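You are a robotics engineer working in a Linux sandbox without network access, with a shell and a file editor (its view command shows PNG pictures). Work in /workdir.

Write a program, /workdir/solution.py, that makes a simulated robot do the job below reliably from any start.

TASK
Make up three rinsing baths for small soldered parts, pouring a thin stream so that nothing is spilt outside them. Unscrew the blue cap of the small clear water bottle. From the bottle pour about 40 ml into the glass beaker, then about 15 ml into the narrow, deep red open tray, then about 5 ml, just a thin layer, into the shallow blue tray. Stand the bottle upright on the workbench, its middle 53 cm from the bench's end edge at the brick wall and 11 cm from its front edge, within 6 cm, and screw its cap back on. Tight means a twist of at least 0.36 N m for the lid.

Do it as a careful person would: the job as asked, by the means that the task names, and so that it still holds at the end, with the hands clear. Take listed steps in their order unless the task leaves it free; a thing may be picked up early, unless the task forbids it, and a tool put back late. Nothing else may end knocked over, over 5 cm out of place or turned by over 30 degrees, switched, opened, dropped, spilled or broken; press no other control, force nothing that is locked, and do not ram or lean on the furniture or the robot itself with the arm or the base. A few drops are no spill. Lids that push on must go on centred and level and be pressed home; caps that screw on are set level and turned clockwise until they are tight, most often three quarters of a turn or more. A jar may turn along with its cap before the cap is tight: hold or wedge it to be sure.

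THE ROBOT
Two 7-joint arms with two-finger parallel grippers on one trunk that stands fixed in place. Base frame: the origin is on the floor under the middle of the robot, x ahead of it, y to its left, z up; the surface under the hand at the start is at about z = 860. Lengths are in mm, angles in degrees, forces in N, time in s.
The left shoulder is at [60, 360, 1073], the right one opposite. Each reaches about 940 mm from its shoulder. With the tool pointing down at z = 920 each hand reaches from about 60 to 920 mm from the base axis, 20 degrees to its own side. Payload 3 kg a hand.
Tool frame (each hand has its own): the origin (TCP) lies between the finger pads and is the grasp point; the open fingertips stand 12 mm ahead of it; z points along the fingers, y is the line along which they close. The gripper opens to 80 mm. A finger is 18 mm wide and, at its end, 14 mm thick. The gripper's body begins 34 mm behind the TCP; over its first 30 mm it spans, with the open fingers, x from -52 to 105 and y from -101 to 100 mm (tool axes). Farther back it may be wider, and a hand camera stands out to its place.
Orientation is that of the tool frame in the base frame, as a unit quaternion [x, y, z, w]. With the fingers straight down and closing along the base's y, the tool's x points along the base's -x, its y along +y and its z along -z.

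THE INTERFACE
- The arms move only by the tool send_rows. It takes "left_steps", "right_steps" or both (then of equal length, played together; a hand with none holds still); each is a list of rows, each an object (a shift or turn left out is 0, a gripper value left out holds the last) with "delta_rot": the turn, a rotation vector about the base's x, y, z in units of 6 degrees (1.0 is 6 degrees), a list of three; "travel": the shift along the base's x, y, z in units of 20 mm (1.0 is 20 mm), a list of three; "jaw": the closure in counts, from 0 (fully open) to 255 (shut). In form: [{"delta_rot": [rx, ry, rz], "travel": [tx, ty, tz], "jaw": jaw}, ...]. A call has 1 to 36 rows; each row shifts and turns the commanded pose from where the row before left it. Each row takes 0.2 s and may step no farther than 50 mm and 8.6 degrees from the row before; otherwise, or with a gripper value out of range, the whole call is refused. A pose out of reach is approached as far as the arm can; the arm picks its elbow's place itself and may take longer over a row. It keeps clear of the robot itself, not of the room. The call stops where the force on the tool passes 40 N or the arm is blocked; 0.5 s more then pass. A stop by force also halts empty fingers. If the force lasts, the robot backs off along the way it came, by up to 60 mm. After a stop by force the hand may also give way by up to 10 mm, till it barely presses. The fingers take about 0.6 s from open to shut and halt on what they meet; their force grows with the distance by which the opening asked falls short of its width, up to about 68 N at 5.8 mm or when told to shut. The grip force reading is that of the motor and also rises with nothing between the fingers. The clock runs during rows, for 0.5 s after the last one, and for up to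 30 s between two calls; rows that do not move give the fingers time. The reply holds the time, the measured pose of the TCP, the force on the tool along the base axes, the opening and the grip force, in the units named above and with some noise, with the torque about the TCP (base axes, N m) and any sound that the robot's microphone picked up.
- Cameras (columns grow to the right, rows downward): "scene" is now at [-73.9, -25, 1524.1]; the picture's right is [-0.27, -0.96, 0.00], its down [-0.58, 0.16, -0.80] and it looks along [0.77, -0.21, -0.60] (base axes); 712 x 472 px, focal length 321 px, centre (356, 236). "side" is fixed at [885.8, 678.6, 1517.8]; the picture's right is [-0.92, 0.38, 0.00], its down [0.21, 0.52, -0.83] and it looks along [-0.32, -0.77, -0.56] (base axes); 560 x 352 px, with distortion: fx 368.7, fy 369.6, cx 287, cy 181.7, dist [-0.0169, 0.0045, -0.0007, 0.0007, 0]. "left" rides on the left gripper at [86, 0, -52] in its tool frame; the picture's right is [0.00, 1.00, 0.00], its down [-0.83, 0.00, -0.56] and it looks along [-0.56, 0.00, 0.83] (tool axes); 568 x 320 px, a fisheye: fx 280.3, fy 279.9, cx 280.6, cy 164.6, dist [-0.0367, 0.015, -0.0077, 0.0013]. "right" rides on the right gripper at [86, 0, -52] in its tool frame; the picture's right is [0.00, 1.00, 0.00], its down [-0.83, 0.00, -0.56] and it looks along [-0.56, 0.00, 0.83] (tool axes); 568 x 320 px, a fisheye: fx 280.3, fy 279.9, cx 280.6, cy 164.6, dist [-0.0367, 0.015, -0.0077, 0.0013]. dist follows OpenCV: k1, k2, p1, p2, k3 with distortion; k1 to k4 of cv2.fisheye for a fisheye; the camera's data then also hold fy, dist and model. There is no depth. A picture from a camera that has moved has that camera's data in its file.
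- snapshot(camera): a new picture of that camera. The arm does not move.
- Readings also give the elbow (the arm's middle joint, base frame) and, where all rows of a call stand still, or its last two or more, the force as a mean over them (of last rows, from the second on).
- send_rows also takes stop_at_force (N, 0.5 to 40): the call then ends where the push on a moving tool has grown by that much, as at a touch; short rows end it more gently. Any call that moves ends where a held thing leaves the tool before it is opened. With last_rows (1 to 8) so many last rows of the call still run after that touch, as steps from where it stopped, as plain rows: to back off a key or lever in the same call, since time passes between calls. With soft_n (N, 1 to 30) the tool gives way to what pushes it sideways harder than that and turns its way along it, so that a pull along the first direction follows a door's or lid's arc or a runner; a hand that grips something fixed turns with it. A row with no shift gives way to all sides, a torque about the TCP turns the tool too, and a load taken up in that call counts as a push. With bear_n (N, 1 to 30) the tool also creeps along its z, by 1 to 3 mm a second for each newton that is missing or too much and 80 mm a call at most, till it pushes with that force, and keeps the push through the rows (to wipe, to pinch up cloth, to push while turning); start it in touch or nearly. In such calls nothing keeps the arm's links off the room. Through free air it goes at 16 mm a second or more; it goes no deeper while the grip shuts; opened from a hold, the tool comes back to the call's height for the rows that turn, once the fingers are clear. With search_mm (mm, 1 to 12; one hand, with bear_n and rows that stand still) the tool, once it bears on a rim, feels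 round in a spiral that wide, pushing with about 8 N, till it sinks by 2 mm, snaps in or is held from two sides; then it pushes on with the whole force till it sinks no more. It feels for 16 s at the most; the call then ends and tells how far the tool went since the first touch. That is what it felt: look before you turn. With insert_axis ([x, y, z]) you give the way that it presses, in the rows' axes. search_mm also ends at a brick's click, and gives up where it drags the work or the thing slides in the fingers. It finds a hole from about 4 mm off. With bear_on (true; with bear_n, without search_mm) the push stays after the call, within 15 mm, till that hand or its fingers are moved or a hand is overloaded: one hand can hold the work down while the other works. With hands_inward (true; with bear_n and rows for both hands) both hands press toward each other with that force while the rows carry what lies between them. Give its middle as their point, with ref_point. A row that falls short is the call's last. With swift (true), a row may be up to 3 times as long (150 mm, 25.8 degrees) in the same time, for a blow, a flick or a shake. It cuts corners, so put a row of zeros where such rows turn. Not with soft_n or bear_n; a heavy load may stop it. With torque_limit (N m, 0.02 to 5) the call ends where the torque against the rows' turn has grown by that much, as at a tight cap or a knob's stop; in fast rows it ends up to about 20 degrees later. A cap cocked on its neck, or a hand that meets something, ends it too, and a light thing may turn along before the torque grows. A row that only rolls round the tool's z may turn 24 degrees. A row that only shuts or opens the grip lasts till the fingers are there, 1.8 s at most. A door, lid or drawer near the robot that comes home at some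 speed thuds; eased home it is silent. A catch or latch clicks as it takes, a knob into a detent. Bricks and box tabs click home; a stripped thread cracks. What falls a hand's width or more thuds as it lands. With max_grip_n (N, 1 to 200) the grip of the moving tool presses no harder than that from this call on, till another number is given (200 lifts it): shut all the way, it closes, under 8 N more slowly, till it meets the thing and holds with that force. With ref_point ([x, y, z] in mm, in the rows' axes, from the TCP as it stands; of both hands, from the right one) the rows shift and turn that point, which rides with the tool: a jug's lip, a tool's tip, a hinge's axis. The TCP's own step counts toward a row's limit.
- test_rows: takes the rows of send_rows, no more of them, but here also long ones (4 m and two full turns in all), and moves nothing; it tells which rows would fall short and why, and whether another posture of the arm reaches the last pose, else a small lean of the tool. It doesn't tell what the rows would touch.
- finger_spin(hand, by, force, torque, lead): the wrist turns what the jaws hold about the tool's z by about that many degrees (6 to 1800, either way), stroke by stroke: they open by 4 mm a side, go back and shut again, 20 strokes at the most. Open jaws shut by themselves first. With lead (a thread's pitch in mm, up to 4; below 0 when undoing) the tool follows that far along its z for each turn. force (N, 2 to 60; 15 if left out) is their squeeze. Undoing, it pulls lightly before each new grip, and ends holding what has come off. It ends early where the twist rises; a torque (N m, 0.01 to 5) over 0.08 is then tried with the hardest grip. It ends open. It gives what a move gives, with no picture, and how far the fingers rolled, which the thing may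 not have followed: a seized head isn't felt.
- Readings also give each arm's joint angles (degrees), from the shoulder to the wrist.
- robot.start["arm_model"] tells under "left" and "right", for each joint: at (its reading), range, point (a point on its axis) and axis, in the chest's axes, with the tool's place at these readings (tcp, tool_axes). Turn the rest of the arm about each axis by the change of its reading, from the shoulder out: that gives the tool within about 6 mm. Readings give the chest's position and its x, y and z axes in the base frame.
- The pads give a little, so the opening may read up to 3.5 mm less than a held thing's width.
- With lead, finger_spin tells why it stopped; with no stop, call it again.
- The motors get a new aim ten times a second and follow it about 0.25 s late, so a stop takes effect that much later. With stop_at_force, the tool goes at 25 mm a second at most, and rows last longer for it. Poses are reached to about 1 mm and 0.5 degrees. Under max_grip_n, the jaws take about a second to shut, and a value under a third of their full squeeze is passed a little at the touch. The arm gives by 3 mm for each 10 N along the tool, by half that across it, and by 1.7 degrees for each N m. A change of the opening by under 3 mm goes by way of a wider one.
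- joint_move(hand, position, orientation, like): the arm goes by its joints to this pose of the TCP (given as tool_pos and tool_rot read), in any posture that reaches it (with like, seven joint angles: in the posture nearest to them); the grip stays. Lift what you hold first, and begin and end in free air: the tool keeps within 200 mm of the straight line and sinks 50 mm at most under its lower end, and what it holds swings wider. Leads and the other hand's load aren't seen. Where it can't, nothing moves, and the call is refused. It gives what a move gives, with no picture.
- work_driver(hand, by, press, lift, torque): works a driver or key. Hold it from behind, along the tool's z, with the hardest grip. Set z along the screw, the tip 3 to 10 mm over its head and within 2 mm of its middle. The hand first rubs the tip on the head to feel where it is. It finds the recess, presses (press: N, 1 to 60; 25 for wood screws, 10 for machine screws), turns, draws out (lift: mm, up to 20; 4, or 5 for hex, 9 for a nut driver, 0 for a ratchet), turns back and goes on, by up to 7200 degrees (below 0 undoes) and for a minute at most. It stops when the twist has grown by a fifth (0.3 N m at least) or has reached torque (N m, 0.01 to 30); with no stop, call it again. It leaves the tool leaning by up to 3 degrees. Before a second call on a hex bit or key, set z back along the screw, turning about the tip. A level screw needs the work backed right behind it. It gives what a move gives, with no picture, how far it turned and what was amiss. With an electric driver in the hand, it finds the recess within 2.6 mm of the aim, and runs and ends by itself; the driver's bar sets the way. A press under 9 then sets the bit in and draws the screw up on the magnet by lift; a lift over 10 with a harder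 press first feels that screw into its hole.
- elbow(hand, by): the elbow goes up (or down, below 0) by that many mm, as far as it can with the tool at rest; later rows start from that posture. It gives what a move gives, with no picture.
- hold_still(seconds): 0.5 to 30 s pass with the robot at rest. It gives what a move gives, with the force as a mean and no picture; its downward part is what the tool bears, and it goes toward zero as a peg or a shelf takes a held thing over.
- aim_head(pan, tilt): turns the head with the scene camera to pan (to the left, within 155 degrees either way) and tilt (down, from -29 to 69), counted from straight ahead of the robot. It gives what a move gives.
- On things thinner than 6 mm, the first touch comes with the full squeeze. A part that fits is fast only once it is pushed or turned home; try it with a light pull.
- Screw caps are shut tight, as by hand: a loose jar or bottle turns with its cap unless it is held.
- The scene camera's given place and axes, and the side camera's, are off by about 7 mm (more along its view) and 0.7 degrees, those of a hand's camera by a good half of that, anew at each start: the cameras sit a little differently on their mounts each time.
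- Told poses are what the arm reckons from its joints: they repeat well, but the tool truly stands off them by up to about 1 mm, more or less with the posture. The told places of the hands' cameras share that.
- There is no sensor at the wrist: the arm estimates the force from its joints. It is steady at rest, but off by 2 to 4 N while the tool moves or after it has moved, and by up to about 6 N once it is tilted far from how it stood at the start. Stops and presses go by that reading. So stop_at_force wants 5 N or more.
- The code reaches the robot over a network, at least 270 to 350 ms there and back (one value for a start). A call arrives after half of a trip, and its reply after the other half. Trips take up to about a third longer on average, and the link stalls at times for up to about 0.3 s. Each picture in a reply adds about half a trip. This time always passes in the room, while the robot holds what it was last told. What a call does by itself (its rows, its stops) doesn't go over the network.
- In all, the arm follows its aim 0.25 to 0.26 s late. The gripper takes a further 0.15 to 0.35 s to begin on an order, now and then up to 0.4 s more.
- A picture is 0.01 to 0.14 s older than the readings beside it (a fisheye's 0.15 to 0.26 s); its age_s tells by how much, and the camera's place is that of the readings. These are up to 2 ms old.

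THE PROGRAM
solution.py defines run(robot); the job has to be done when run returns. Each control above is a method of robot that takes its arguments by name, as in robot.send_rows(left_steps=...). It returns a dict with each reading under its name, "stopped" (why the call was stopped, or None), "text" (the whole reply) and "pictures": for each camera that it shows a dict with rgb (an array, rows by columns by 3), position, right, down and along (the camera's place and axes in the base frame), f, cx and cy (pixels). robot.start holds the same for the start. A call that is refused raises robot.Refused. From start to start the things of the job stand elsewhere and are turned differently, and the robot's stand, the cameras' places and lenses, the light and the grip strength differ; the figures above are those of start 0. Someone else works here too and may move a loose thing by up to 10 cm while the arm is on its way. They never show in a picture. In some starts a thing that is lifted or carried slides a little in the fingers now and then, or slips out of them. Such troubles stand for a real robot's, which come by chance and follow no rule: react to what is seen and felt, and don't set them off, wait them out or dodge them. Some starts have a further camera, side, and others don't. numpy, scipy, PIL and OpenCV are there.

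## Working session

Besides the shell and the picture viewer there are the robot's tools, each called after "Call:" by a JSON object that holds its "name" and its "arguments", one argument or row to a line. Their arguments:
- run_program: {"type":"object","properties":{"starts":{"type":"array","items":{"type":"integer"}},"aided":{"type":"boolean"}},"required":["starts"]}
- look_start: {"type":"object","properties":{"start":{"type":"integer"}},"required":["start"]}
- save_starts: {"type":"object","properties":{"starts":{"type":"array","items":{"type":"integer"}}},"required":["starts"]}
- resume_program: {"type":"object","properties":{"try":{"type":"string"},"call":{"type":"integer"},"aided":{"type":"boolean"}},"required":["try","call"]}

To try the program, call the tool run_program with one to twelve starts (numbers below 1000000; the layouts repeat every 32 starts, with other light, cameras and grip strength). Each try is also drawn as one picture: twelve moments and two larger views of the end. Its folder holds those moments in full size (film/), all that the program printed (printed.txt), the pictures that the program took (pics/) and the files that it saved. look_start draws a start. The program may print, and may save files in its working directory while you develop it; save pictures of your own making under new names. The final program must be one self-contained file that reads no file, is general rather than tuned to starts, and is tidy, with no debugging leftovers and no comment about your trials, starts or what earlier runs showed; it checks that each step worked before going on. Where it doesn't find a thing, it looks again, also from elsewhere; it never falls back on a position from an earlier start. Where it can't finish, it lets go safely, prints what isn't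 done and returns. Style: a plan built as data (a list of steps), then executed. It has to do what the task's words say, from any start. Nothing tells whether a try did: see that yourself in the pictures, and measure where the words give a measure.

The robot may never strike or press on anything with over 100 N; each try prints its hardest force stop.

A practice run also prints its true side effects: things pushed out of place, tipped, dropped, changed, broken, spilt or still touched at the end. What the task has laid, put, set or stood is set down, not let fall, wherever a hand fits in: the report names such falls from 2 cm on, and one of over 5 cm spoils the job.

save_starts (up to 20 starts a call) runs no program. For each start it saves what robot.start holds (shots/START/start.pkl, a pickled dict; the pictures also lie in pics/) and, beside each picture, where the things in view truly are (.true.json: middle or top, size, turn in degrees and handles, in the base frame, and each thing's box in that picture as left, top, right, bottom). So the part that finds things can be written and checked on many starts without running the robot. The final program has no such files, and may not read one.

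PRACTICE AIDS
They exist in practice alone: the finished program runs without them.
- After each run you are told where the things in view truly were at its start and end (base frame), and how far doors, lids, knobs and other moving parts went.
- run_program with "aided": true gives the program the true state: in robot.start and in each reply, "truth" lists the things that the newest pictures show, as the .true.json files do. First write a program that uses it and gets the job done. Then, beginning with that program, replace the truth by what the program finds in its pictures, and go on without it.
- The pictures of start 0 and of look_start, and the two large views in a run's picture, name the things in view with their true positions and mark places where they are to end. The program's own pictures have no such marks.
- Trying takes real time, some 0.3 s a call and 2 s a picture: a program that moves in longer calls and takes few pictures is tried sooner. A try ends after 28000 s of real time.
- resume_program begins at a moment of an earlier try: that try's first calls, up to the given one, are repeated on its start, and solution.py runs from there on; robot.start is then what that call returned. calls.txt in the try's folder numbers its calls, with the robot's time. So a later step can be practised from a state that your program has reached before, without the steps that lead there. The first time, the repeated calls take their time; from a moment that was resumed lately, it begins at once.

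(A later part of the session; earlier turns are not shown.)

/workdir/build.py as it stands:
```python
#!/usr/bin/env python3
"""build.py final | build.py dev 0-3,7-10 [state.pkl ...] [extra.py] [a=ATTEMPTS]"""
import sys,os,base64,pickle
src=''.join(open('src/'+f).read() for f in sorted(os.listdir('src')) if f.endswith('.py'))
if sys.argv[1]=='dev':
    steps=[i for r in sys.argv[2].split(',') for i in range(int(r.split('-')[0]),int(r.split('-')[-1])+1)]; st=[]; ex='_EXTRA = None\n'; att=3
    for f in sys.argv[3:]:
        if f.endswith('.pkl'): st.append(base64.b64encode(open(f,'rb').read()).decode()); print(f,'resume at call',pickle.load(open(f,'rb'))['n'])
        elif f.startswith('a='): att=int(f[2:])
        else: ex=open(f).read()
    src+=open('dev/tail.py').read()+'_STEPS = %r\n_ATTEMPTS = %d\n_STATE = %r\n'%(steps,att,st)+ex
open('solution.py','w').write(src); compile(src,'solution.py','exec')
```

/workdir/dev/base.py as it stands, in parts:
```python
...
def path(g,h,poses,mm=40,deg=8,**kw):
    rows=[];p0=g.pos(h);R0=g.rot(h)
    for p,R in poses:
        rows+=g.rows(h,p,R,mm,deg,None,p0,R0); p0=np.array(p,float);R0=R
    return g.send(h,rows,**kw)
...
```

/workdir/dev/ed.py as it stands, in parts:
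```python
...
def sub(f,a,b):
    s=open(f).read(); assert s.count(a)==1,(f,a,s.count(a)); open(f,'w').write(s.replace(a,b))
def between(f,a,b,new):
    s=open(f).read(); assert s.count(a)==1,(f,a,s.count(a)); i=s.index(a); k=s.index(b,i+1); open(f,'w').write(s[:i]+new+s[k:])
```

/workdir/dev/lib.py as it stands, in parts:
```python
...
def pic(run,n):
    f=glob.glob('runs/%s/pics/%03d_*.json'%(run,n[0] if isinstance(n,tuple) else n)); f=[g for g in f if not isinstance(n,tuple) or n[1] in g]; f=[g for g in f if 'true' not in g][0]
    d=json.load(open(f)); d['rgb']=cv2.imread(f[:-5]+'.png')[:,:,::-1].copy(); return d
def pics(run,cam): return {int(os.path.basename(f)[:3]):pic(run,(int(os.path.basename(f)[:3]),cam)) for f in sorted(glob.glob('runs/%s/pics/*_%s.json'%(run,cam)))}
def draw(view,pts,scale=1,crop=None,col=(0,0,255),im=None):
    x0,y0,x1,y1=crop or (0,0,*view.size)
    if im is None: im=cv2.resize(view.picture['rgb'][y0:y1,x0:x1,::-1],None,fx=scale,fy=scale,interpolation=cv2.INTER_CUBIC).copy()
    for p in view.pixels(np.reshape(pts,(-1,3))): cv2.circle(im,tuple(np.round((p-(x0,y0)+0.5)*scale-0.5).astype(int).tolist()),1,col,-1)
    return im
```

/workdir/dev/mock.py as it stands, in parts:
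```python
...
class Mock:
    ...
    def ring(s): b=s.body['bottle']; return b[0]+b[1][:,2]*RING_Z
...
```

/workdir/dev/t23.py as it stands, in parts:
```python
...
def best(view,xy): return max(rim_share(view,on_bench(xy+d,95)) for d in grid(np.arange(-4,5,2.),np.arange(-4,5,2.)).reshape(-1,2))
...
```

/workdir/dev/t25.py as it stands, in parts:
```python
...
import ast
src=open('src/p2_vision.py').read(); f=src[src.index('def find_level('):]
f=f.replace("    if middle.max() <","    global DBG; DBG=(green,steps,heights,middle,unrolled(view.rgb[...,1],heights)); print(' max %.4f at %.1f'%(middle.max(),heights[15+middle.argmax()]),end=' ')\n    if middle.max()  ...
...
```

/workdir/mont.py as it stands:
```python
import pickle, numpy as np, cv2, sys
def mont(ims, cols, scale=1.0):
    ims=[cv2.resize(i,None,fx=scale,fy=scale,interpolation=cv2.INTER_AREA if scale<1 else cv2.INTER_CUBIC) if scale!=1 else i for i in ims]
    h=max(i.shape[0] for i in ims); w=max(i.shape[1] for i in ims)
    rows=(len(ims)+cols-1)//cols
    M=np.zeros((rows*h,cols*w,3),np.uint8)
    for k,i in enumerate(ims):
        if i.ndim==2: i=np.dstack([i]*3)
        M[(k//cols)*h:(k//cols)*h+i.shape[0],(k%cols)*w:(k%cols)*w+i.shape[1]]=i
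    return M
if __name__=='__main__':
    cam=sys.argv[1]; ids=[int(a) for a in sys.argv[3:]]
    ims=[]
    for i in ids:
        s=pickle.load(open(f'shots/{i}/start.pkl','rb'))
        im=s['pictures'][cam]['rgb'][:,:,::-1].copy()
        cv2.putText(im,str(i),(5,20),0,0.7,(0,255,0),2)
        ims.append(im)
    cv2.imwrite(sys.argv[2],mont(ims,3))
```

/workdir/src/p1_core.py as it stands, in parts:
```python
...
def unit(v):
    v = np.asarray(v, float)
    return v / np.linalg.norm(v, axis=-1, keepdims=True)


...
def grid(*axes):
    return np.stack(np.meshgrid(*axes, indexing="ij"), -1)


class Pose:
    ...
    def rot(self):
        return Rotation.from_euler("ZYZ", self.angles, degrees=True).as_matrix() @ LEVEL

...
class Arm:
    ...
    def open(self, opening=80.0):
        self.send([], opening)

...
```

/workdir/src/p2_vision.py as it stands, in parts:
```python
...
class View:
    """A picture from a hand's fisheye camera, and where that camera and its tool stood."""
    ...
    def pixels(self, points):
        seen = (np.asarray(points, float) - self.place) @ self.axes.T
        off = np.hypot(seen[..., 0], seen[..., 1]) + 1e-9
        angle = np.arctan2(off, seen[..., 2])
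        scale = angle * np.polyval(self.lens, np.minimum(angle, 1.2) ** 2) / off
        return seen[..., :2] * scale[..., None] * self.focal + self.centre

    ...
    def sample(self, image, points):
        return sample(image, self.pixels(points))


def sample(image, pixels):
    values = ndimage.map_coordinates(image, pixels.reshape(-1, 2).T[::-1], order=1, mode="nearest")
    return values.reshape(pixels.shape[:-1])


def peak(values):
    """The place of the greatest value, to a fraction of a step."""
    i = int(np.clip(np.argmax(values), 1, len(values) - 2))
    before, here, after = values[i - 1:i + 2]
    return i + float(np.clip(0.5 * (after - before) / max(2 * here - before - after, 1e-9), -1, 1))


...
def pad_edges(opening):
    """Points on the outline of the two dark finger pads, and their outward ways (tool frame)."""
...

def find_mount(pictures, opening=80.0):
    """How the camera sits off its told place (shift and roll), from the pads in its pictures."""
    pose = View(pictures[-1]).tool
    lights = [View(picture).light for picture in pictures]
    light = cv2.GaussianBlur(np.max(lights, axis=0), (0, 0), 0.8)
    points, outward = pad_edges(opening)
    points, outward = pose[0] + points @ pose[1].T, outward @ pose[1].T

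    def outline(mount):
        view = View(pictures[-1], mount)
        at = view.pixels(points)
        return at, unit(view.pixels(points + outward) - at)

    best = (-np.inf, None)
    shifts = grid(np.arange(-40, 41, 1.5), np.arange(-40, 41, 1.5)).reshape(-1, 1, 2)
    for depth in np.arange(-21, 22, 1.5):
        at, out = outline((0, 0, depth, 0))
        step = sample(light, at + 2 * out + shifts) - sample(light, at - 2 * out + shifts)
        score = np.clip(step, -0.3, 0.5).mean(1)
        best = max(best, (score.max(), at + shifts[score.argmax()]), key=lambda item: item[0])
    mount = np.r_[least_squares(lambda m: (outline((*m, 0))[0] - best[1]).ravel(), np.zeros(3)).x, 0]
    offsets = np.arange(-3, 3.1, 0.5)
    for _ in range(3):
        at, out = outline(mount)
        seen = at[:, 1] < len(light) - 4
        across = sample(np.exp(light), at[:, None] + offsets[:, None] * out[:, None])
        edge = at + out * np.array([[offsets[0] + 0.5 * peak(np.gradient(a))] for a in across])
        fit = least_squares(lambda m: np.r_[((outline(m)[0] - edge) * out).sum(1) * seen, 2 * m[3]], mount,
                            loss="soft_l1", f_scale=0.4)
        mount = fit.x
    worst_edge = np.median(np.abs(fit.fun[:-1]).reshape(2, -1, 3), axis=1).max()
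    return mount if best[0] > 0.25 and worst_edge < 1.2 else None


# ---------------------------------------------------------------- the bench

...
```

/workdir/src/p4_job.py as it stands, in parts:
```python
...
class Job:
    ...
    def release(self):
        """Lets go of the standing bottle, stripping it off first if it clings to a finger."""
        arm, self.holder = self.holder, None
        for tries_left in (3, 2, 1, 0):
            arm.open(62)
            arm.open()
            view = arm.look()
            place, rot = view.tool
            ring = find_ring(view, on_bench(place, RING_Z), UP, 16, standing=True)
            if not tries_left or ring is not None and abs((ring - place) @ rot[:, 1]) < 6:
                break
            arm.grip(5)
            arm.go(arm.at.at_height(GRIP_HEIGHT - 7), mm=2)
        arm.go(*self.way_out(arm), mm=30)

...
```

```bash
cd /workdir && ls runs/034_start39/pics | head -20; ls runs/034_start42/pics | head -20; cat dev/lib.py; cat dev/t12.py; cat sh.py; cat dev/ed.py
```

```text
000_left.json
000_left.png
000_right.json
000_right.png
000_scene.json
000_scene.png
000_side.json
000_side.png
002_left.json
002_left.png
005_left.json
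005_left.png
009_right.json
009_right.png
011_right.json
011_right.png
014_right.json
014_right.png
016_right.json
016_right.png
000_left.json
000_left.png
000_right.json
000_right.png
000_scene.json
000_scene.png
000_side.json
000_side.png
002_left.json
002_left.png
005_left.json
005_left.png
007_left.json
007_left.png
010_left.json
010_left.png
015_right.json
015_right.png
018_right.json
018_right.png
import sys,os,pickle,glob,json
sys.path.insert(0,'/workdir/dev'); sys.path.insert(0,'/workdir')
exec(''.join(open('/workdir/src/'+f).read() for f in sorted(os.listdir('/workdir/src')) if f.endswith('.py')))
from cam import start,truth
from mont import mont
def load(f):
    d=pickle.load(open(f if f.endswith('.pkl') else 'runs/'+f+'.pkl','rb')); return d['pic'],d['read']
def pose_of(rd,h): return np.array(rd[h+'_tool_pos']),Rotation.from_quat(rd[h+'_tool_rot']).as_matrix()
def pic(run,n):
    f=glob.glob('runs/%s/pics/%03d_*.json'%(run,n[0] if isinstance(n,tuple) else n)); f=[g for g in f if not isinstance(n,tuple) or n[1] in g]; f=[g for g in f if 'true' not in g][0]
    d=json.load(open(f)); d['rgb']=cv2.imread(f[:-5]+'.png')[:,:,::-1].copy(); return d
def pics(run,cam): return {int(os.path.basename(f)[:3]):pic(run,(int(os.path.basename(f)[:3]),cam)) for f in sorted(glob.glob('runs/%s/pics/*_%s.json'%(run,cam)))}
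def draw(view,pts,scale=1,crop=None,col=(0,0,255),im=None):
    x0,y0,x1,y1=crop or (0,0,*view.size)
    if im is None: im=cv2.resize(view.picture['rgb'][y0:y1,x0:x1,::-1],None,fx=scale,fy=scale,interpolation=cv2.INTER_CUBIC).copy()
    for p in view.pixels(np.reshape(pts,(-1,3))): cv2.circle(im,tuple(np.round((p-(x0,y0)+0.5)*scale-0.5).astype(int).tolist()),1,col,-1)
    return im
exec(open('dev/lib.py').read())
ims=[]
for run,cam in [('021_start23','right'),('021_start23','left'),('021_start12','right'),('021_start12','left'),('015_start7','right'),('015_start7','left'),('015_start20','right'),('015_start20','left')]:
    P=pics(run,cam); ks=sorted(P)[:3]; L=[P[k] for k in ks]
    m=find_mount(L); print(run,cam,ks,None if m is None else np.round(m,1))
    v=View(L[-1],m if m is not None else np.zeros(4)); place,rot=v.tool
    mx=np.max([p['rgb'] for p in L],axis=0)
    v.picture=dict(v.picture,rgb=(255*(mx/255.)**0.6).astype(np.uint8))
    pts,_=pad_edges(80)
    ims.append(draw(v,place+pts@rot.T,3,crop=(100,220,470,320)))
cv2.imwrite('v/a.png',np.vstack([np.hstack(ims[i:i+2]) for i in range(0,len(ims),2)]))
import sys,pickle,cv2,glob,os
from mont import mont
def load(f):
    if f.endswith('.pkl'): return pickle.load(open(f,'rb'))['pic']['rgb'][:,:,::-1].copy()
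    return cv2.imread(f)
if __name__=='__main__':
    out=sys.argv[1]; cols=int(sys.argv[2]); sc=float(sys.argv[3]); ims=[]
    for f in sys.argv[4:]:
        crop=None
        if '@' in f: f,c=f.split('@'); crop=[int(a) for a in c.split(',')]
        im=load(f)
        if crop: im=im[crop[1]:crop[3],crop[0]:crop[2]].copy()
        im=cv2.resize(im,None,fx=sc,fy=sc,interpolation=cv2.INTER_CUBIC if sc>=1 else cv2.INTER_AREA)
        cv2.putText(im,os.path.basename(f)[:-4],(3,14),0,0.5,(0,200,0),1)
        ims.append(im)
    cv2.imwrite(out,mont(ims,cols))
c,v,p,j=['/workdir/src/'+f for f in ('p1_core.py','p2_vision.py','p3_plan.py','p4_job.py')]
t='/workdir/dev/tail.py'
def sub(f,a,b):
    s=open(f).read(); assert s.count(a)==1,(f,a,s.count(a)); open(f,'w').write(s.replace(a,b))
def between(f,a,b,new):
    s=open(f).read(); assert s.count(a)==1,(f,a,s.count(a)); i=s.index(a); k=s.index(b,i+1); open(f,'w').write(s[:i]+new+s[k:])
```

```bash
cd /workdir && cat > dev/t20.py <<'EOF'
exec(open('dev/lib.py').read())
import inspect
src=open('src/p2_vision.py').read()
i=src.index('def find_mount'); k=src.index('# ---------------------------------------------------------------- the bench')
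exec(src[i:k].replace('def find_mount','def find_mount_dbg').replace('return mount if best[0] > 0.25 and worst_edge < 1.2 else None','return mount, best[0], worst_edge'))
ims=[]
for run,cam,n in [('034_start39','right',3),('034_start39','right',5),('034_start42','left',3),('034_start42','left',5),('034_start39','left',3),('034_start42','right',3)]:
    P=pics(run,cam); ks=sorted(P)[:n]; L=[P[k] for k in ks]
    m,b,w=find_mount_dbg(L); print(run,cam,ks,np.round(m,1),round(b,2),round(w,2))
    v=View(L[-1],m); place,rot=v.tool
    mx=np.max([p['rgb'] for p in L],axis=0)
    v.picture=dict(v.picture,rgb=(255*(mx/255.)**0.6).astype(np.uint8))
    pts,_=pad_edges(80)
    ims.append(draw(v,place+pts@rot.T,2,crop=(60,180,510,320)))
cv2.imwrite('v/a.png',np.vstack([np.hstack(ims[i:i+2]) for i in range(0,len(ims),2)]))
EOF
python3 dev/t20.py
```

```text
034_start39 right [0, 9, 11] [-8.   1.7  6.6 -0.1] 0.36 2.03
034_start39 right [0, 9, 11, 14, 16] [-8.   1.7  6.5 -0.1] 0.36 2.05
034_start42 left [0, 2, 5] [ 1.1  0.8 10.2  0.1] 0.43 1.61
034_start42 left [0, 2, 5, 7, 10] [ 1.1  0.7 10.2  0.1] 0.43 1.85
034_start39 left [0, 2, 5] [ 5.2 -0.6  4.8  0.5] 0.36 0.28
034_start42 right [0, 15, 18] [ 1.  -0.2  8.4  0.2] 0.48 0.37
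```

View /workdir/v/a.png

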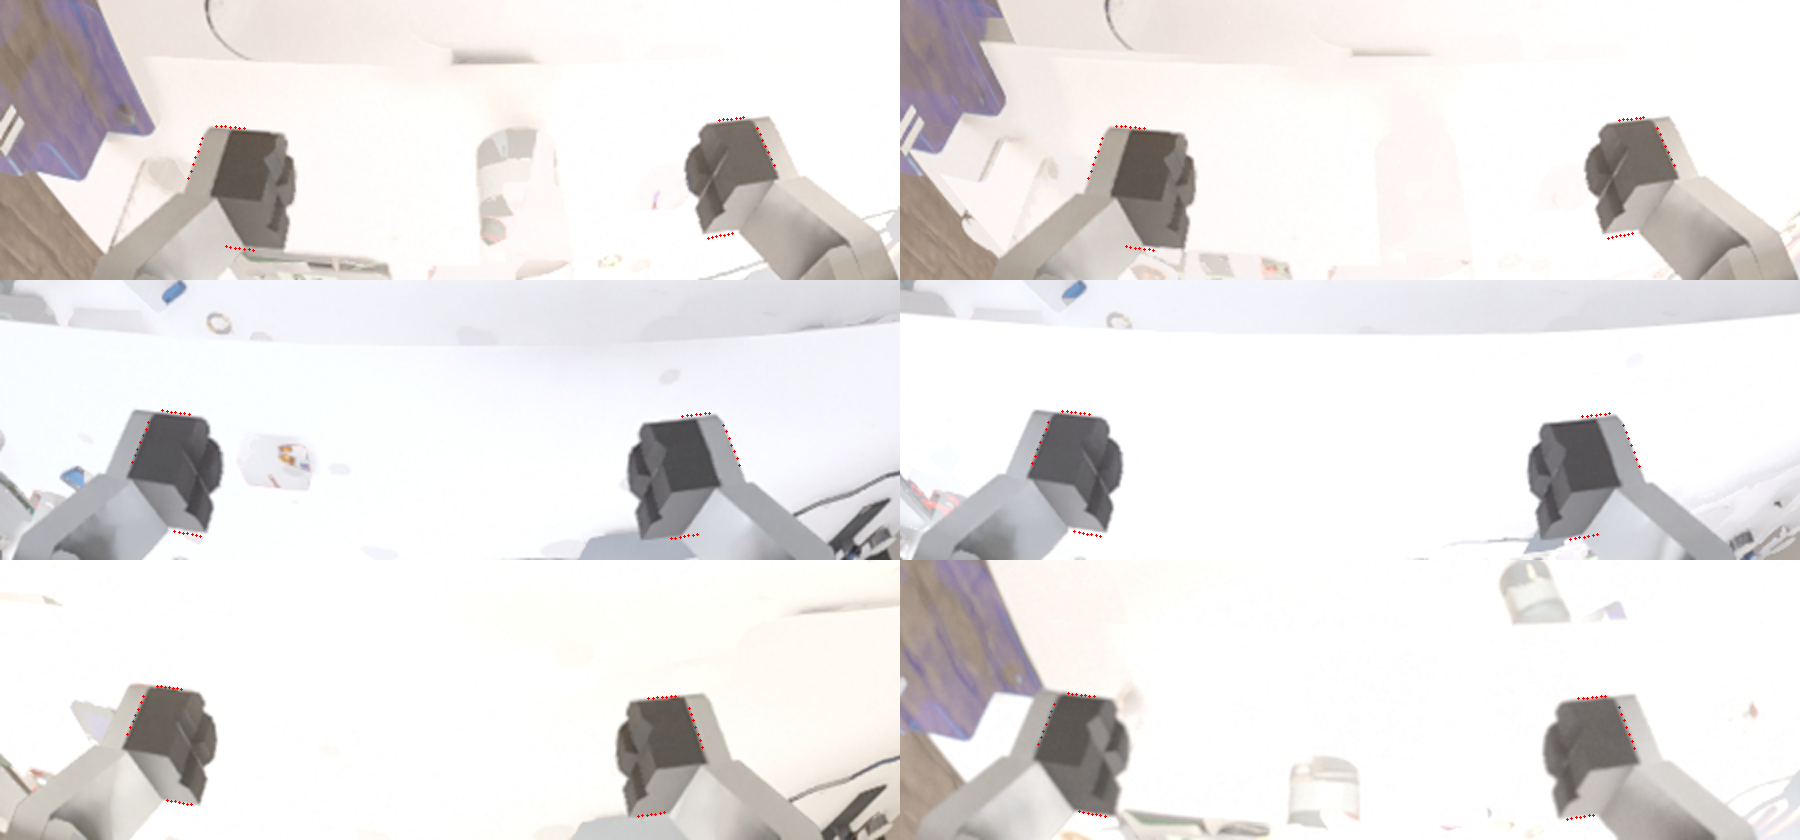

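```bash
cd /workdir && cat > dev/t21.py <<'EOF'
exec(open('dev/lib.py').read())
import time
from multiprocessing import Pool
def find_mount2(pictures, opening=80.0, mode=0):
    told = View(pictures[-1])
    place, rot = told.tool
    light = cv2.GaussianBlur(np.max([View(p).light for p in pictures], axis=0), (0, 0), 0.8)
    points, outward = pad_edges(opening)
    points, outward = place + points @ rot.T, outward @ rot.T
    def outline(mount):
        view = View(pictures[-1], mount)
        at = view.pixels(points)
        return at, unit(view.pixels(points + outward) - at)
    out = outline(np.zeros(4))[1]
    across = np.arange(-17, 17.1, 0.5)
    S=[];M=[]
    for depth in np.arange(-21, 22, 1.5):
        shifts = grid(across, across, [depth]).reshape(-1, 3)
        at = told.pixels(points - (shifts @ told.axes)[:, None])
        inside, outside = sample(light, at - 2 * out), sample(light, at + 2 * out)
        score = np.clip(outside - inside, -0.3, 0.5).mean(1)
        if mode: score = score - mode * inside[:, 2::3].mean(1) / 3
        S.append(score);M.append(shifts)
    S=np.concatenate(S);M=np.concatenate(M)
    b=S.argmax(); far=(np.abs(M-M[b])/(1.5,1.5,4)).max(1)>1
    margin=S[b]-S[far].max(); second=M[far][S[far].argmax()]
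    mount=np.r_[M[b],0]
    offsets = np.arange(-3, 3.1, 0.5)
    for _ in range(3):
        at, out = outline(mount)
        seen = at[:, 1] < len(light) - 4
        ac = sample(np.exp(light), at[:, None] + offsets[:, None] * out[:, None])
        edge = at + out * np.array([[offsets[0] + 0.5 * peak(np.gradient(a))] for a in ac])
        fit = least_squares(lambda m: np.r_[((outline(m)[0] - edge) * out).sum(1) * seen, 2 * m[3]], mount, loss="soft_l1", f_scale=0.4)
        mount = fit.x
    worst_edge = np.median(np.abs(fit.fun[:-1]).reshape(2, -1, 3), axis=1).max()
    return mount,S[b],margin,second,worst_edge
def one(a):
    run,cam=a
    try:
        fs=sorted(glob.glob('runs/%s/pics/*_%s.json'%(run,cam)))[:3]
        L=[pic(run,(int(os.path.basename(f)[:3]),cam)) for f in fs]
        if len(L)<3 or int(os.path.basename(fs[2])[:3])>22: return None
        old=find_mount(L); t=time.time(); r0=find_mount2(L); t=time.time()-t; r1=find_mount2(L,mode=0.5)
        return '%-14s %-5s old %-26s | %s sc %.2f mg %.3f w %.2f | d %.1f mg %.3f w %.2f  %.1fs'%(run,cam,None if old is None else np.round(old,1).tolist(),np.round(r0[0],1).tolist(),r0[1],r0[2],r0[4],np.abs(r1[0]-r0[0]).max(),r1[2],r1[4],t)
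    except Exception as e: return run+cam+repr(e)
if __name__=='__main__':
    seen={}
    for r in sorted(os.listdir('runs')):
        if int(r[:3])>=14 and not 29<=int(r[:3])<=32 and len(glob.glob('runs/%s/pics/*'%r))>30: seen.setdefault(r.split('_')[1],r)
    with Pool(4) as p:
        for s in p.imap(one,[(r,c) for r in seen.values() for c in ('left','right')]):
            if s: print(s)
EOF
nproc; time python3 dev/t21.py
```

```text
2
015_start20    left  old [0.3, 2.6, -2.6, 0.3]      | [0.3, 2.6, -2.6, 0.3] sc 0.50 mg 0.068 w 0.30 | d 0.0 mg 0.114 w 0.30  1.7s
015_start20    right old [0.3, 2.2, -1.7, -0.5]     | [0.3, 2.3, -1.7, -0.4] sc 0.50 mg 0.073 w 0.30 | d 0.0 mg 0.109 w 0.30  2.0s
015_start7     left  old [-0.4, 0.3, -4.5, -0.1]    | [-0.4, 0.3, -4.5, -0.1] sc 0.50 mg 0.032 w 0.34 | d 0.0 mg 0.110 w 0.40  1.9s
015_start7     right old [5.1, 2.5, 7.2, 0.4]       | [5.1, 2.5, 7.3, 0.3] sc 0.50 mg 0.097 w 0.27 | d 0.0 mg 0.098 w 0.23  2.1s
021_start12    left  old [-1.4, 1.1, -5.5, 0.1]     | [-1.4, 1.2, -5.5, 0.1] sc 0.50 mg 0.050 w 0.36 | d 0.0 mg 0.105 w 0.29  1.9s
021_start12    right old [-0.0, 0.2, -0.9, -0.1]    | [-0.0, 0.2, -0.9, -0.1] sc 0.50 mg 0.038 w 0.23 | d 0.0 mg 0.108 w 0.14  1.8s
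021_start23    left  old [-0.0, -4.6, 4.4, -0.1]    | [-0.0, -4.6, 4.4, -0.1] sc 0.48 mg 0.037 w 0.47 | d 0.0 mg 0.111 w 0.47  1.8s
021_start23    right old [-2.2, 1.5, 11.4, 0.2]     | [-2.2, 1.5, 11.4, 0.2] sc 0.50 mg 0.052 w 0.23 | d 0.0 mg 0.113 w 0.23  1.8s
024_start82    left  old [-2.6, -0.1, 2.5, 0.2]     | [-2.6, -0.1, 2.5, 0.2] sc 0.45 mg 0.032 w 0.23 | d 0.0 mg 0.105 w 0.23  1.8s
024_start82    right old [2.4, 1.2, -5.0, 0.8]      | [2.4, 1.2, -5.0, 0.7] sc 0.49 mg 0.098 w 0.41 | d 0.0 mg 0.111 w 0.41  1.7s
024_start95    left  old [1.0, 2.7, -3.3, 0.3]      | [1.0, 2.7, -3.3, 0.3] sc 0.50 mg 0.066 w 0.25 | d 0.0 mg 0.110 w 0.28  1.8s
024_start95    right old [2.3, -1.1, -3.2, 0.1]     | [2.3, -1.1, -3.1, 0.1] sc 0.50 mg 0.026 w 0.38 | d 0.0 mg 0.116 w 0.38  1.9s
025_start101   left  old [0.7, -0.4, 4.3, -0.2]     | [0.7, -0.4, 4.3, -0.2] sc 0.46 mg 0.029 w 0.26 | d 0.0 mg 0.116 w 0.26  1.9s
025_start101   right old [3.4, 0.2, 3.6, -0.5]      | [3.4, 0.2, 3.6, -0.5] sc 0.50 mg 0.076 w 0.21 | d 0.0 mg 0.106 w 0.24  1.9s
025_start108   left  old [7.2, -2.9, 3.3, 0.1]      | [7.2, -2.9, 3.3, 0.2] sc 0.48 mg 0.032 w 0.44 | d 0.0 mg 0.103 w 0.44  1.9s
025_start108   right old [0.3, -1.4, 7.3, -0.1]     | [0.3, -1.4, 7.3, -0.1] sc 0.48 mg 0.056 w 0.25 | d 0.0 mg 0.106 w 0.26  1.8s
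025_start115   left  old [1.9, -3.7, 0.3, -0.1]     | [1.9, -3.7, 0.4, -0.1] sc 0.44 mg 0.029 w 0.42 | d 0.0 mg 0.091 w 0.42  1.9s
025_start115   right old [0.9, 2.1, 3.3, -0.3]      | [0.9, 2.1, 3.4, -0.3] sc 0.49 mg 0.070 w 0.23 | d 0.0 mg 0.103 w 0.30  1.9s
025_start96    left  old [-1.2, -0.4, -8.6, -0.1]   | [-1.2, -0.4, -8.6, -0.1] sc 0.50 mg 0.063 w 0.27 | d 0.0 mg 0.106 w 0.19  1.9s
025_start96    right old [-5.0, 1.1, -6.2, -0.1]    | [-5.0, 1.1, -6.2, -0.1] sc 0.49 mg 0.027 w 0.29 | d 0.0 mg 0.100 w 0.29  1.9s
028_start33    left  old [0.6, 1.2, 4.6, -0.1]      | [0.6, 1.2, 4.6, -0.1] sc 0.49 mg 0.032 w 0.27 | d 0.0 mg 0.111 w 0.36  1.8s
028_start33    right old [-3.7, -3.0, 1.2, 0.1]     | [-3.7, -3.0, 1.2, 0.1] sc 0.50 mg 0.037 w 0.47 | d 0.0 mg 0.094 w 0.44  1.9s
028_start48    left  old [-1.4, -0.9, 5.5, -0.3]    | [-1.4, -0.9, 5.4, -0.3] sc 0.45 mg 0.024 w 0.18 | d 0.0 mg 0.090 w 0.18  1.9s
028_start48    right old [0.7, -3.5, 10.6, -0.1]    | [0.7, -3.4, 10.6, -0.1] sc 0.49 mg 0.047 w 0.12 | d 0.0 mg 0.109 w 0.11  1.8s
028_start55    left  old [3.1, 3.1, 8.6, -0.4]      | [3.1, 3.1, 8.7, -0.4] sc 0.49 mg 0.053 w 0.27 | d 0.0 mg 0.104 w 0.21  2.0s
028_start55    right old [4.0, 0.4, 6.8, -0.2]      | [4.0, 0.4, 6.8, -0.2] sc 0.50 mg 0.063 w 0.27 | d 0.0 mg 0.105 w 0.27  1.9s
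028_start57    left  old [-0.6, -4.3, -4.4, 0.5]    | [-0.6, -4.3, -4.4, 0.5] sc 0.49 mg 0.048 w 0.31 | d 0.0 mg 0.107 w 0.32  1.9s
028_start57    right old [-5.7, -0.9, 0.9, -0.5]    | [-5.7, -0.9, 0.9, -0.5] sc 0.50 mg 0.081 w 0.26 | d 0.0 mg 0.119 w 0.26  2.0s
033_start34    left  old [-3.6, 3.0, 7.9, 0.2]      | [-3.6, 3.0, 7.9, 0.2] sc 0.48 mg 0.049 w 0.15 | d 0.0 mg 0.109 w 0.19  2.1s
033_start34    right old [-2.0, -3.1, 4.9, -0.1]    | [-2.0, -3.1, 4.9, -0.1] sc 0.50 mg 0.029 w 0.34 | d 0.0 mg 0.081 w 0.36  1.9s
033_start35    left  old [-6.0, -3.1, 2.8, 0.3]     | [-6.0, -3.1, 2.8, 0.3] sc 0.50 mg 0.061 w 0.26 | d 0.0 mg 0.104 w 0.24  2.0s
033_start35    right old [0.3, 1.3, 1.2, 0.2]       | [0.2, 1.3, 1.2, 0.2] sc 0.50 mg 0.041 w 0.22 | d 0.0 mg 0.115 w 0.22  1.9s
033_start36    left  old [0.7, 1.5, 4.2, -0.1]      | [0.7, 1.5, 4.2, -0.1] sc 0.47 mg 0.029 w 0.19 | d 0.0 mg 0.118 w 0.16  2.0s
033_start36    right old [-2.1, -0.5, 2.7, 0.4]     | [-2.1, -0.5, 2.7, 0.4] sc 0.46 mg 0.026 w 0.52 | d 0.0 mg 0.089 w 0.53  1.9s
033_start38    left  old [-0.9, 0.7, 2.5, -0.3]     | [-0.9, 0.7, 2.5, -0.3] sc 0.50 mg 0.055 w 0.16 | d 0.0 mg 0.109 w 0.16  2.0s
033_start38    right old [2.7, 1.8, -1.3, -0.2]     | [2.7, 1.8, -1.3, -0.1] sc 0.50 mg 0.051 w 0.27 | d 0.0 mg 0.110 w 0.27  2.0s
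034_start39    left  old [5.2, -0.6, 4.8, 0.5]      | [5.1, -0.6, 4.8, 0.6] sc 0.45 mg 0.075 w 0.18 | d 0.0 mg 0.097 w 0.17  2.1s
034_start39    right old None                       | [-10.8, 0.2, 2.5, -0.0] sc 0.49 mg 0.061 w 0.27 | d 0.0 mg 0.102 w 0.30  1.8s
034_start40    left  old [-2.0, 0.7, 7.0, 0.2]      | [-2.0, 0.7, 7.0, 0.2] sc 0.47 mg 0.025 w 0.24 | d 0.0 mg 0.100 w 0.23  1.7s
034_start40    right old [0.5, -2.8, -7.8, 0.3]     | [0.5, -2.8, -7.8, 0.3] sc 0.50 mg 0.039 w 0.27 | d 0.0 mg 0.108 w 0.26  2.0s
034_start41    left  old [-1.6, 4.6, 3.3, 0.3]      | [-1.6, 4.6, 3.3, 0.4] sc 0.50 mg 0.077 w 0.23 | d 0.0 mg 0.098 w 0.21  1.9s
034_start41    right old [-2.5, -2.3, 5.8, -0.1]    | [-2.5, -2.3, 5.8, -0.1] sc 0.50 mg 0.029 w 0.44 | d 0.0 mg 0.093 w 0.45  1.8s
034_start42    left  old None                       | [3.4, -0.9, 6.5, 0.3] sc 0.48 mg 0.016 w 0.13 | d 0.0 mg 0.096 w 0.11  1.9s
034_start42    right old [1.0, -0.2, 8.4, 0.2]      | [1.0, -0.2, 8.4, 0.2] sc 0.48 mg 0.057 w 0.38 | d 0.0 mg 0.102 w 0.38  1.9s
034_start43    left  old [-1.0, -1.5, -1.9, -0.2]   | [-1.0, -1.5, -1.9, -0.1] sc 0.50 mg 0.038 w 0.28 | d 0.1 mg 0.107 w 0.31  1.9s
034_start43    right old [0.7, 3.7, 4.9, -0.3]      | [0.7, 3.7, 4.9, -0.3] sc 0.50 mg 0.099 w 0.19 | d 0.0 mg 0.105 w 0.17  1.9s
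034_start45    left  old [1.9, 1.1, 2.1, -0.5]      | [1.9, 1.1, 2.1, -0.5] sc 0.49 mg 0.063 w 0.25 | d 0.0 mg 0.110 w 0.26  1.9s
034_start45    right old [-1.9, -0.6, 4.4, 0.1]     | [-1.9, -0.6, 4.4, 0.1] sc 0.50 mg 0.042 w 0.30 | d 0.0 mg 0.092 w 0.36  2.0s
034_start46    left  old [-3.5, 3.7, 2.4, -0.1]     | [-3.5, 3.7, 2.4, -0.1] sc 0.50 mg 0.063 w 0.21 | d 0.0 mg 0.109 w 0.27  1.9s
034_start46    right old [-3.1, 1.6, 5.9, -0.2]     | [-3.1, 1.6, 5.9, -0.2] sc 0.50 mg 0.054 w 0.21 | d 0.0 mg 0.095 w 0.21  1.9s
034_start47    left  old [1.0, 1.0, 4.0, 0.7]       | [1.0, 1.0, 4.1, 0.7] sc 0.48 mg 0.093 w 0.25 | d 0.0 mg 0.130 w 0.25  1.9s
034_start47    right old [-1.3, 0.8, 5.5, 0.6]      | [-1.3, 0.8, 5.5, 0.5] sc 0.50 mg 0.094 w 0.25 | d 0.0 mg 0.104 w 0.25  1.9s
real	1m1.190s
user	1m53.701s
sys	0m6.608s
```

```bash
cd /workdir && cat > /tmp/e.py <<'EOF'
exec(open('/workdir/dev/ed.py').read())
between(v,'def find_mount(pictures, opening=80.0):','    offsets = np.arange(-3, 3.1, 0.5)\n    for _ in range(3):\n        at, out = outline(mount)','''def find_mount(pictures, opening=80.0):
    """How the camera sits off its told place (shift and roll), from the pads in its pictures, or None."""
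    told = View(pictures[-1])
    place, rot = told.tool
    light = cv2.GaussianBlur(np.max([View(picture).light for picture in pictures], axis=0), (0, 0), 0.8)
    points, outward = pad_edges(opening)
    points, outward = place + points @ rot.T, outward @ rot.T

    def outline(mount):
        view = View(pictures[-1], mount)
        at = view.pixels(points)
        return at, unit(view.pixels(points + outward) - at)

    best, out = (-np.inf, None), outline(np.zeros(4))[1]
    for depth in np.arange(-21, 22, 1.5):
        shifts = grid(np.arange(-17, 17.1, 0.5), np.arange(-17, 17.1, 0.5), [depth]).reshape(-1, 3)
        at = told.pixels(points - (shifts @ told.axes)[:, None])
        inside, outside = sample(light, at - 2 * out), sample(light, at + 2 * out)
        score = np.clip(outside - inside, -0.3, 0.5).mean(1) - inside[:, 2::3].mean(1) / 6
        best = max(best, (score.max(), shifts[score.argmax()]), key=lambda item: item[0])
    mount = np.r_[best[1], 0]
''')
sub(v,'return mount if best[0] > 0.25 and worst_edge < 1.2 else None','return mount if worst_edge < 0.9 else None')
sub(j,'ring is not None and abs((ring - place) @ rot[:, 1]) < 6:','ring is not None and abs((ring - place) @ rot[:, 1] - self.ring[1]) < 6:')
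EOF
python3 /tmp/e.py && sed -i 's/old=find_mount(L); t=time.time(); r0=find_mount2(L); t=time.time()-t; r1=find_mount2(L,mode=0.5)/old=find_mount(L); return "%s %s %s"%(run,cam,None if old is None else np.round(old,1).tolist())/' dev/t21.py && python3 dev/t21.py | awk '{printf "%s | ", $0} NR%3==0{print ""}'; awk 'length>110{print FILENAME": "FNR}' src/*.py; python3 dev/mock.py 0-3
for r in runs/034_*; do echo $r; grep -m1 "^ *[0-9]* *[0-9.]* bench" $r/log.txt | grep -o "'bottle': ([^)]*)"; grep -m1 "max_grip_n': 50" $r/log.txt | cut -c1-80; done
```

```text
015_start20 left [0.3, 2.6, -2.6, 0.3] | 015_start20 right [0.3, 2.3, -1.7, -0.4] | 015_start7 left [-0.4, 0.3, -4.4, -0.0] | 
015_start7 right [5.1, 2.5, 7.3, 0.4] | 021_start12 left [-1.4, 1.1, -5.5, 0.1] | 021_start12 right [-0.0, 0.2, -1.0, -0.1] | 
021_start23 left [-0.0, -4.6, 4.4, -0.1] | 021_start23 right [-2.2, 1.5, 11.4, 0.2] | 024_start82 left [-2.6, -0.1, 2.5, 0.2] | 
024_start82 right [2.4, 1.2, -5.0, 0.7] | 024_start95 left [1.0, 2.7, -3.4, 0.3] | 024_start95 right [2.3, -1.1, -3.1, 0.1] | 
025_start101 left [0.7, -0.4, 4.3, -0.2] | 025_start101 right [3.4, 0.2, 3.6, -0.5] | 025_start108 left [7.2, -2.9, 3.3, 0.2] | 
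025_start108 right [0.3, -1.4, 7.3, -0.1] | 025_start115 left [1.9, -3.7, 0.3, -0.1] | 025_start115 right [0.9, 2.1, 3.4, -0.3] | 
025_start96 left [-1.2, -0.4, -8.6, -0.1] | 025_start96 right [-5.0, 1.1, -6.2, -0.1] | 028_start33 left [0.6, 1.2, 4.6, -0.1] | 
028_start33 right [-3.7, -2.9, 1.2, 0.1] | 028_start48 left [-1.4, -0.9, 5.4, -0.3] | 028_start48 right [0.7, -3.4, 10.6, -0.1] | 
028_start55 left [3.1, 3.2, 8.7, -0.4] | 028_start55 right [4.0, 0.4, 6.8, -0.2] | 028_start57 left [-0.6, -4.3, -4.4, 0.5] | 
028_start57 right [-5.7, -0.9, 0.9, -0.5] | 033_start34 left [-3.6, 3.0, 7.9, 0.2] | 033_start34 right [-2.0, -3.1, 4.9, -0.1] | 
033_start35 left [-6.0, -3.1, 2.8, 0.3] | 033_start35 right [0.2, 1.3, 1.2, 0.2] | 033_start36 left [0.6, 1.5, 4.3, -0.1] | 
033_start36 right [-2.1, -0.5, 2.7, 0.4] | 033_start38 left [-0.9, 0.7, 2.5, -0.3] | 033_start38 right [2.7, 1.8, -1.3, -0.1] | 
034_start39 left [5.1, -0.6, 4.8, 0.6] | 034_start39 right [-10.8, 0.2, 2.5, -0.0] | 034_start40 left [-2.0, 0.7, 7.1, 0.2] | 
034_start40 right [0.5, -2.8, -7.8, 0.3] | 034_start41 left [-1.6, 4.6, 3.3, 0.3] | 034_start41 right [-2.5, -2.3, 5.8, -0.1] | 
034_start42 left [3.4, -0.9, 6.5, 0.3] | 034_start42 right [1.0, -0.2, 8.4, 0.2] | 034_start43 left [-1.0, -1.4, -1.8, -0.1] | 
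034_start43 right [0.7, 3.7, 4.9, -0.3] | 034_start45 left [1.9, 1.1, 2.1, -0.5] | 034_start45 right [-1.9, -0.6, 4.5, 0.1] | 
034_start46 left [-3.5, 3.7, 2.4, -0.1] | 034_start46 right [-3.1, 1.6, 5.9, -0.2] | 034_start47 left [1.0, 1.0, 4.1, 0.7] | 
034_start47 right [-1.3, 0.8, 5.5, 0.5] | 0 181 calls 405s cpu 6 {'beaker': 39.2, 'red tray': 15.0, 'blue tray': 4.5} goal 21 screw 300   ['Done.']
1 188 calls 409s cpu 5 {'beaker': 38.5, 'red tray': 15.0, 'blue tray': 5.1} goal 19 screw 300   ['Done.']
2 188 calls 413s cpu 5 {'beaker': 39.1, 'red tray': 14.6, 'blue tray': 4.7} goal 34 screw 300   ['Done.']
3 193 calls 431s cpu 5 {'beaker': 39.7, 'red tray': 14.2, 'blue tray': 4.6} goal 0 screw 300   ['Done.']
runs/034_start39
'bottle': ([676.0, -77.4], 0, 3.2)
  22   43.3 r 1 {'max_grip_n': 50.0} [670.3, -88.5, 923.6] F [3.6, 0.7, 0.6] M [
runs/034_start40
'bottle': ([667.3, -23.8], -1, 2.5)
  18   36.7 r 1 {'max_grip_n': 50.0} [665.4, -23.5, 923.5] F [-4.3, -5.1, -4.4] 
runs/034_start41
'bottle': ([679.1, 48.5], -3, 2.7)
  19   39.7 r 1 {'max_grip_n': 50.0} [682.2, 49.0, 923.3] F [-5.6, -2.3, -4.0] M
runs/034_start42
'bottle': ([752.4, -132.4], 0, 3.1)
  23   46.9 r 1 {'max_grip_n': 50.0} [751.6, -132.0, 923.1] F [2.0, -0.3, -3.1] 
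runs/034_start43
'bottle': ([690.8, -132.6], 1, 1.5)
  18   35.4 r 1 {'max_grip_n': 50.0} [691.8, -132.1, 923.4] F [-0.8, -1.5, -0.6]
runs/034_start45
'bottle': ([681.2, -85.0], -9, 2.0)
  18   36.3 r 1 {'max_grip_n': 50.0} [681.0, -81.7, 923.4] F [-2.8, 3.0, 0.7] M 
runs/034_start46
'bottle': ([662.3, -201.7], -3, 1.2)
  20   38.3 r 1 {'max_grip_n': 50.0} [664.5, -200.8, 923.2] F [0.5, 2.3, 1.0] M 
runs/034_start47
'bottle': ([760.7, 36.7], 10, 2.6)
  18   35.6 r 1 {'max_grip_n': 50.0} [760.0, 37.6, 922.7] F [-0.1, 1.7, 2.2] M [
```

```bash
cd /workdir && python3 build.py dev 0-10 a=5
```

```text
(no output)
```

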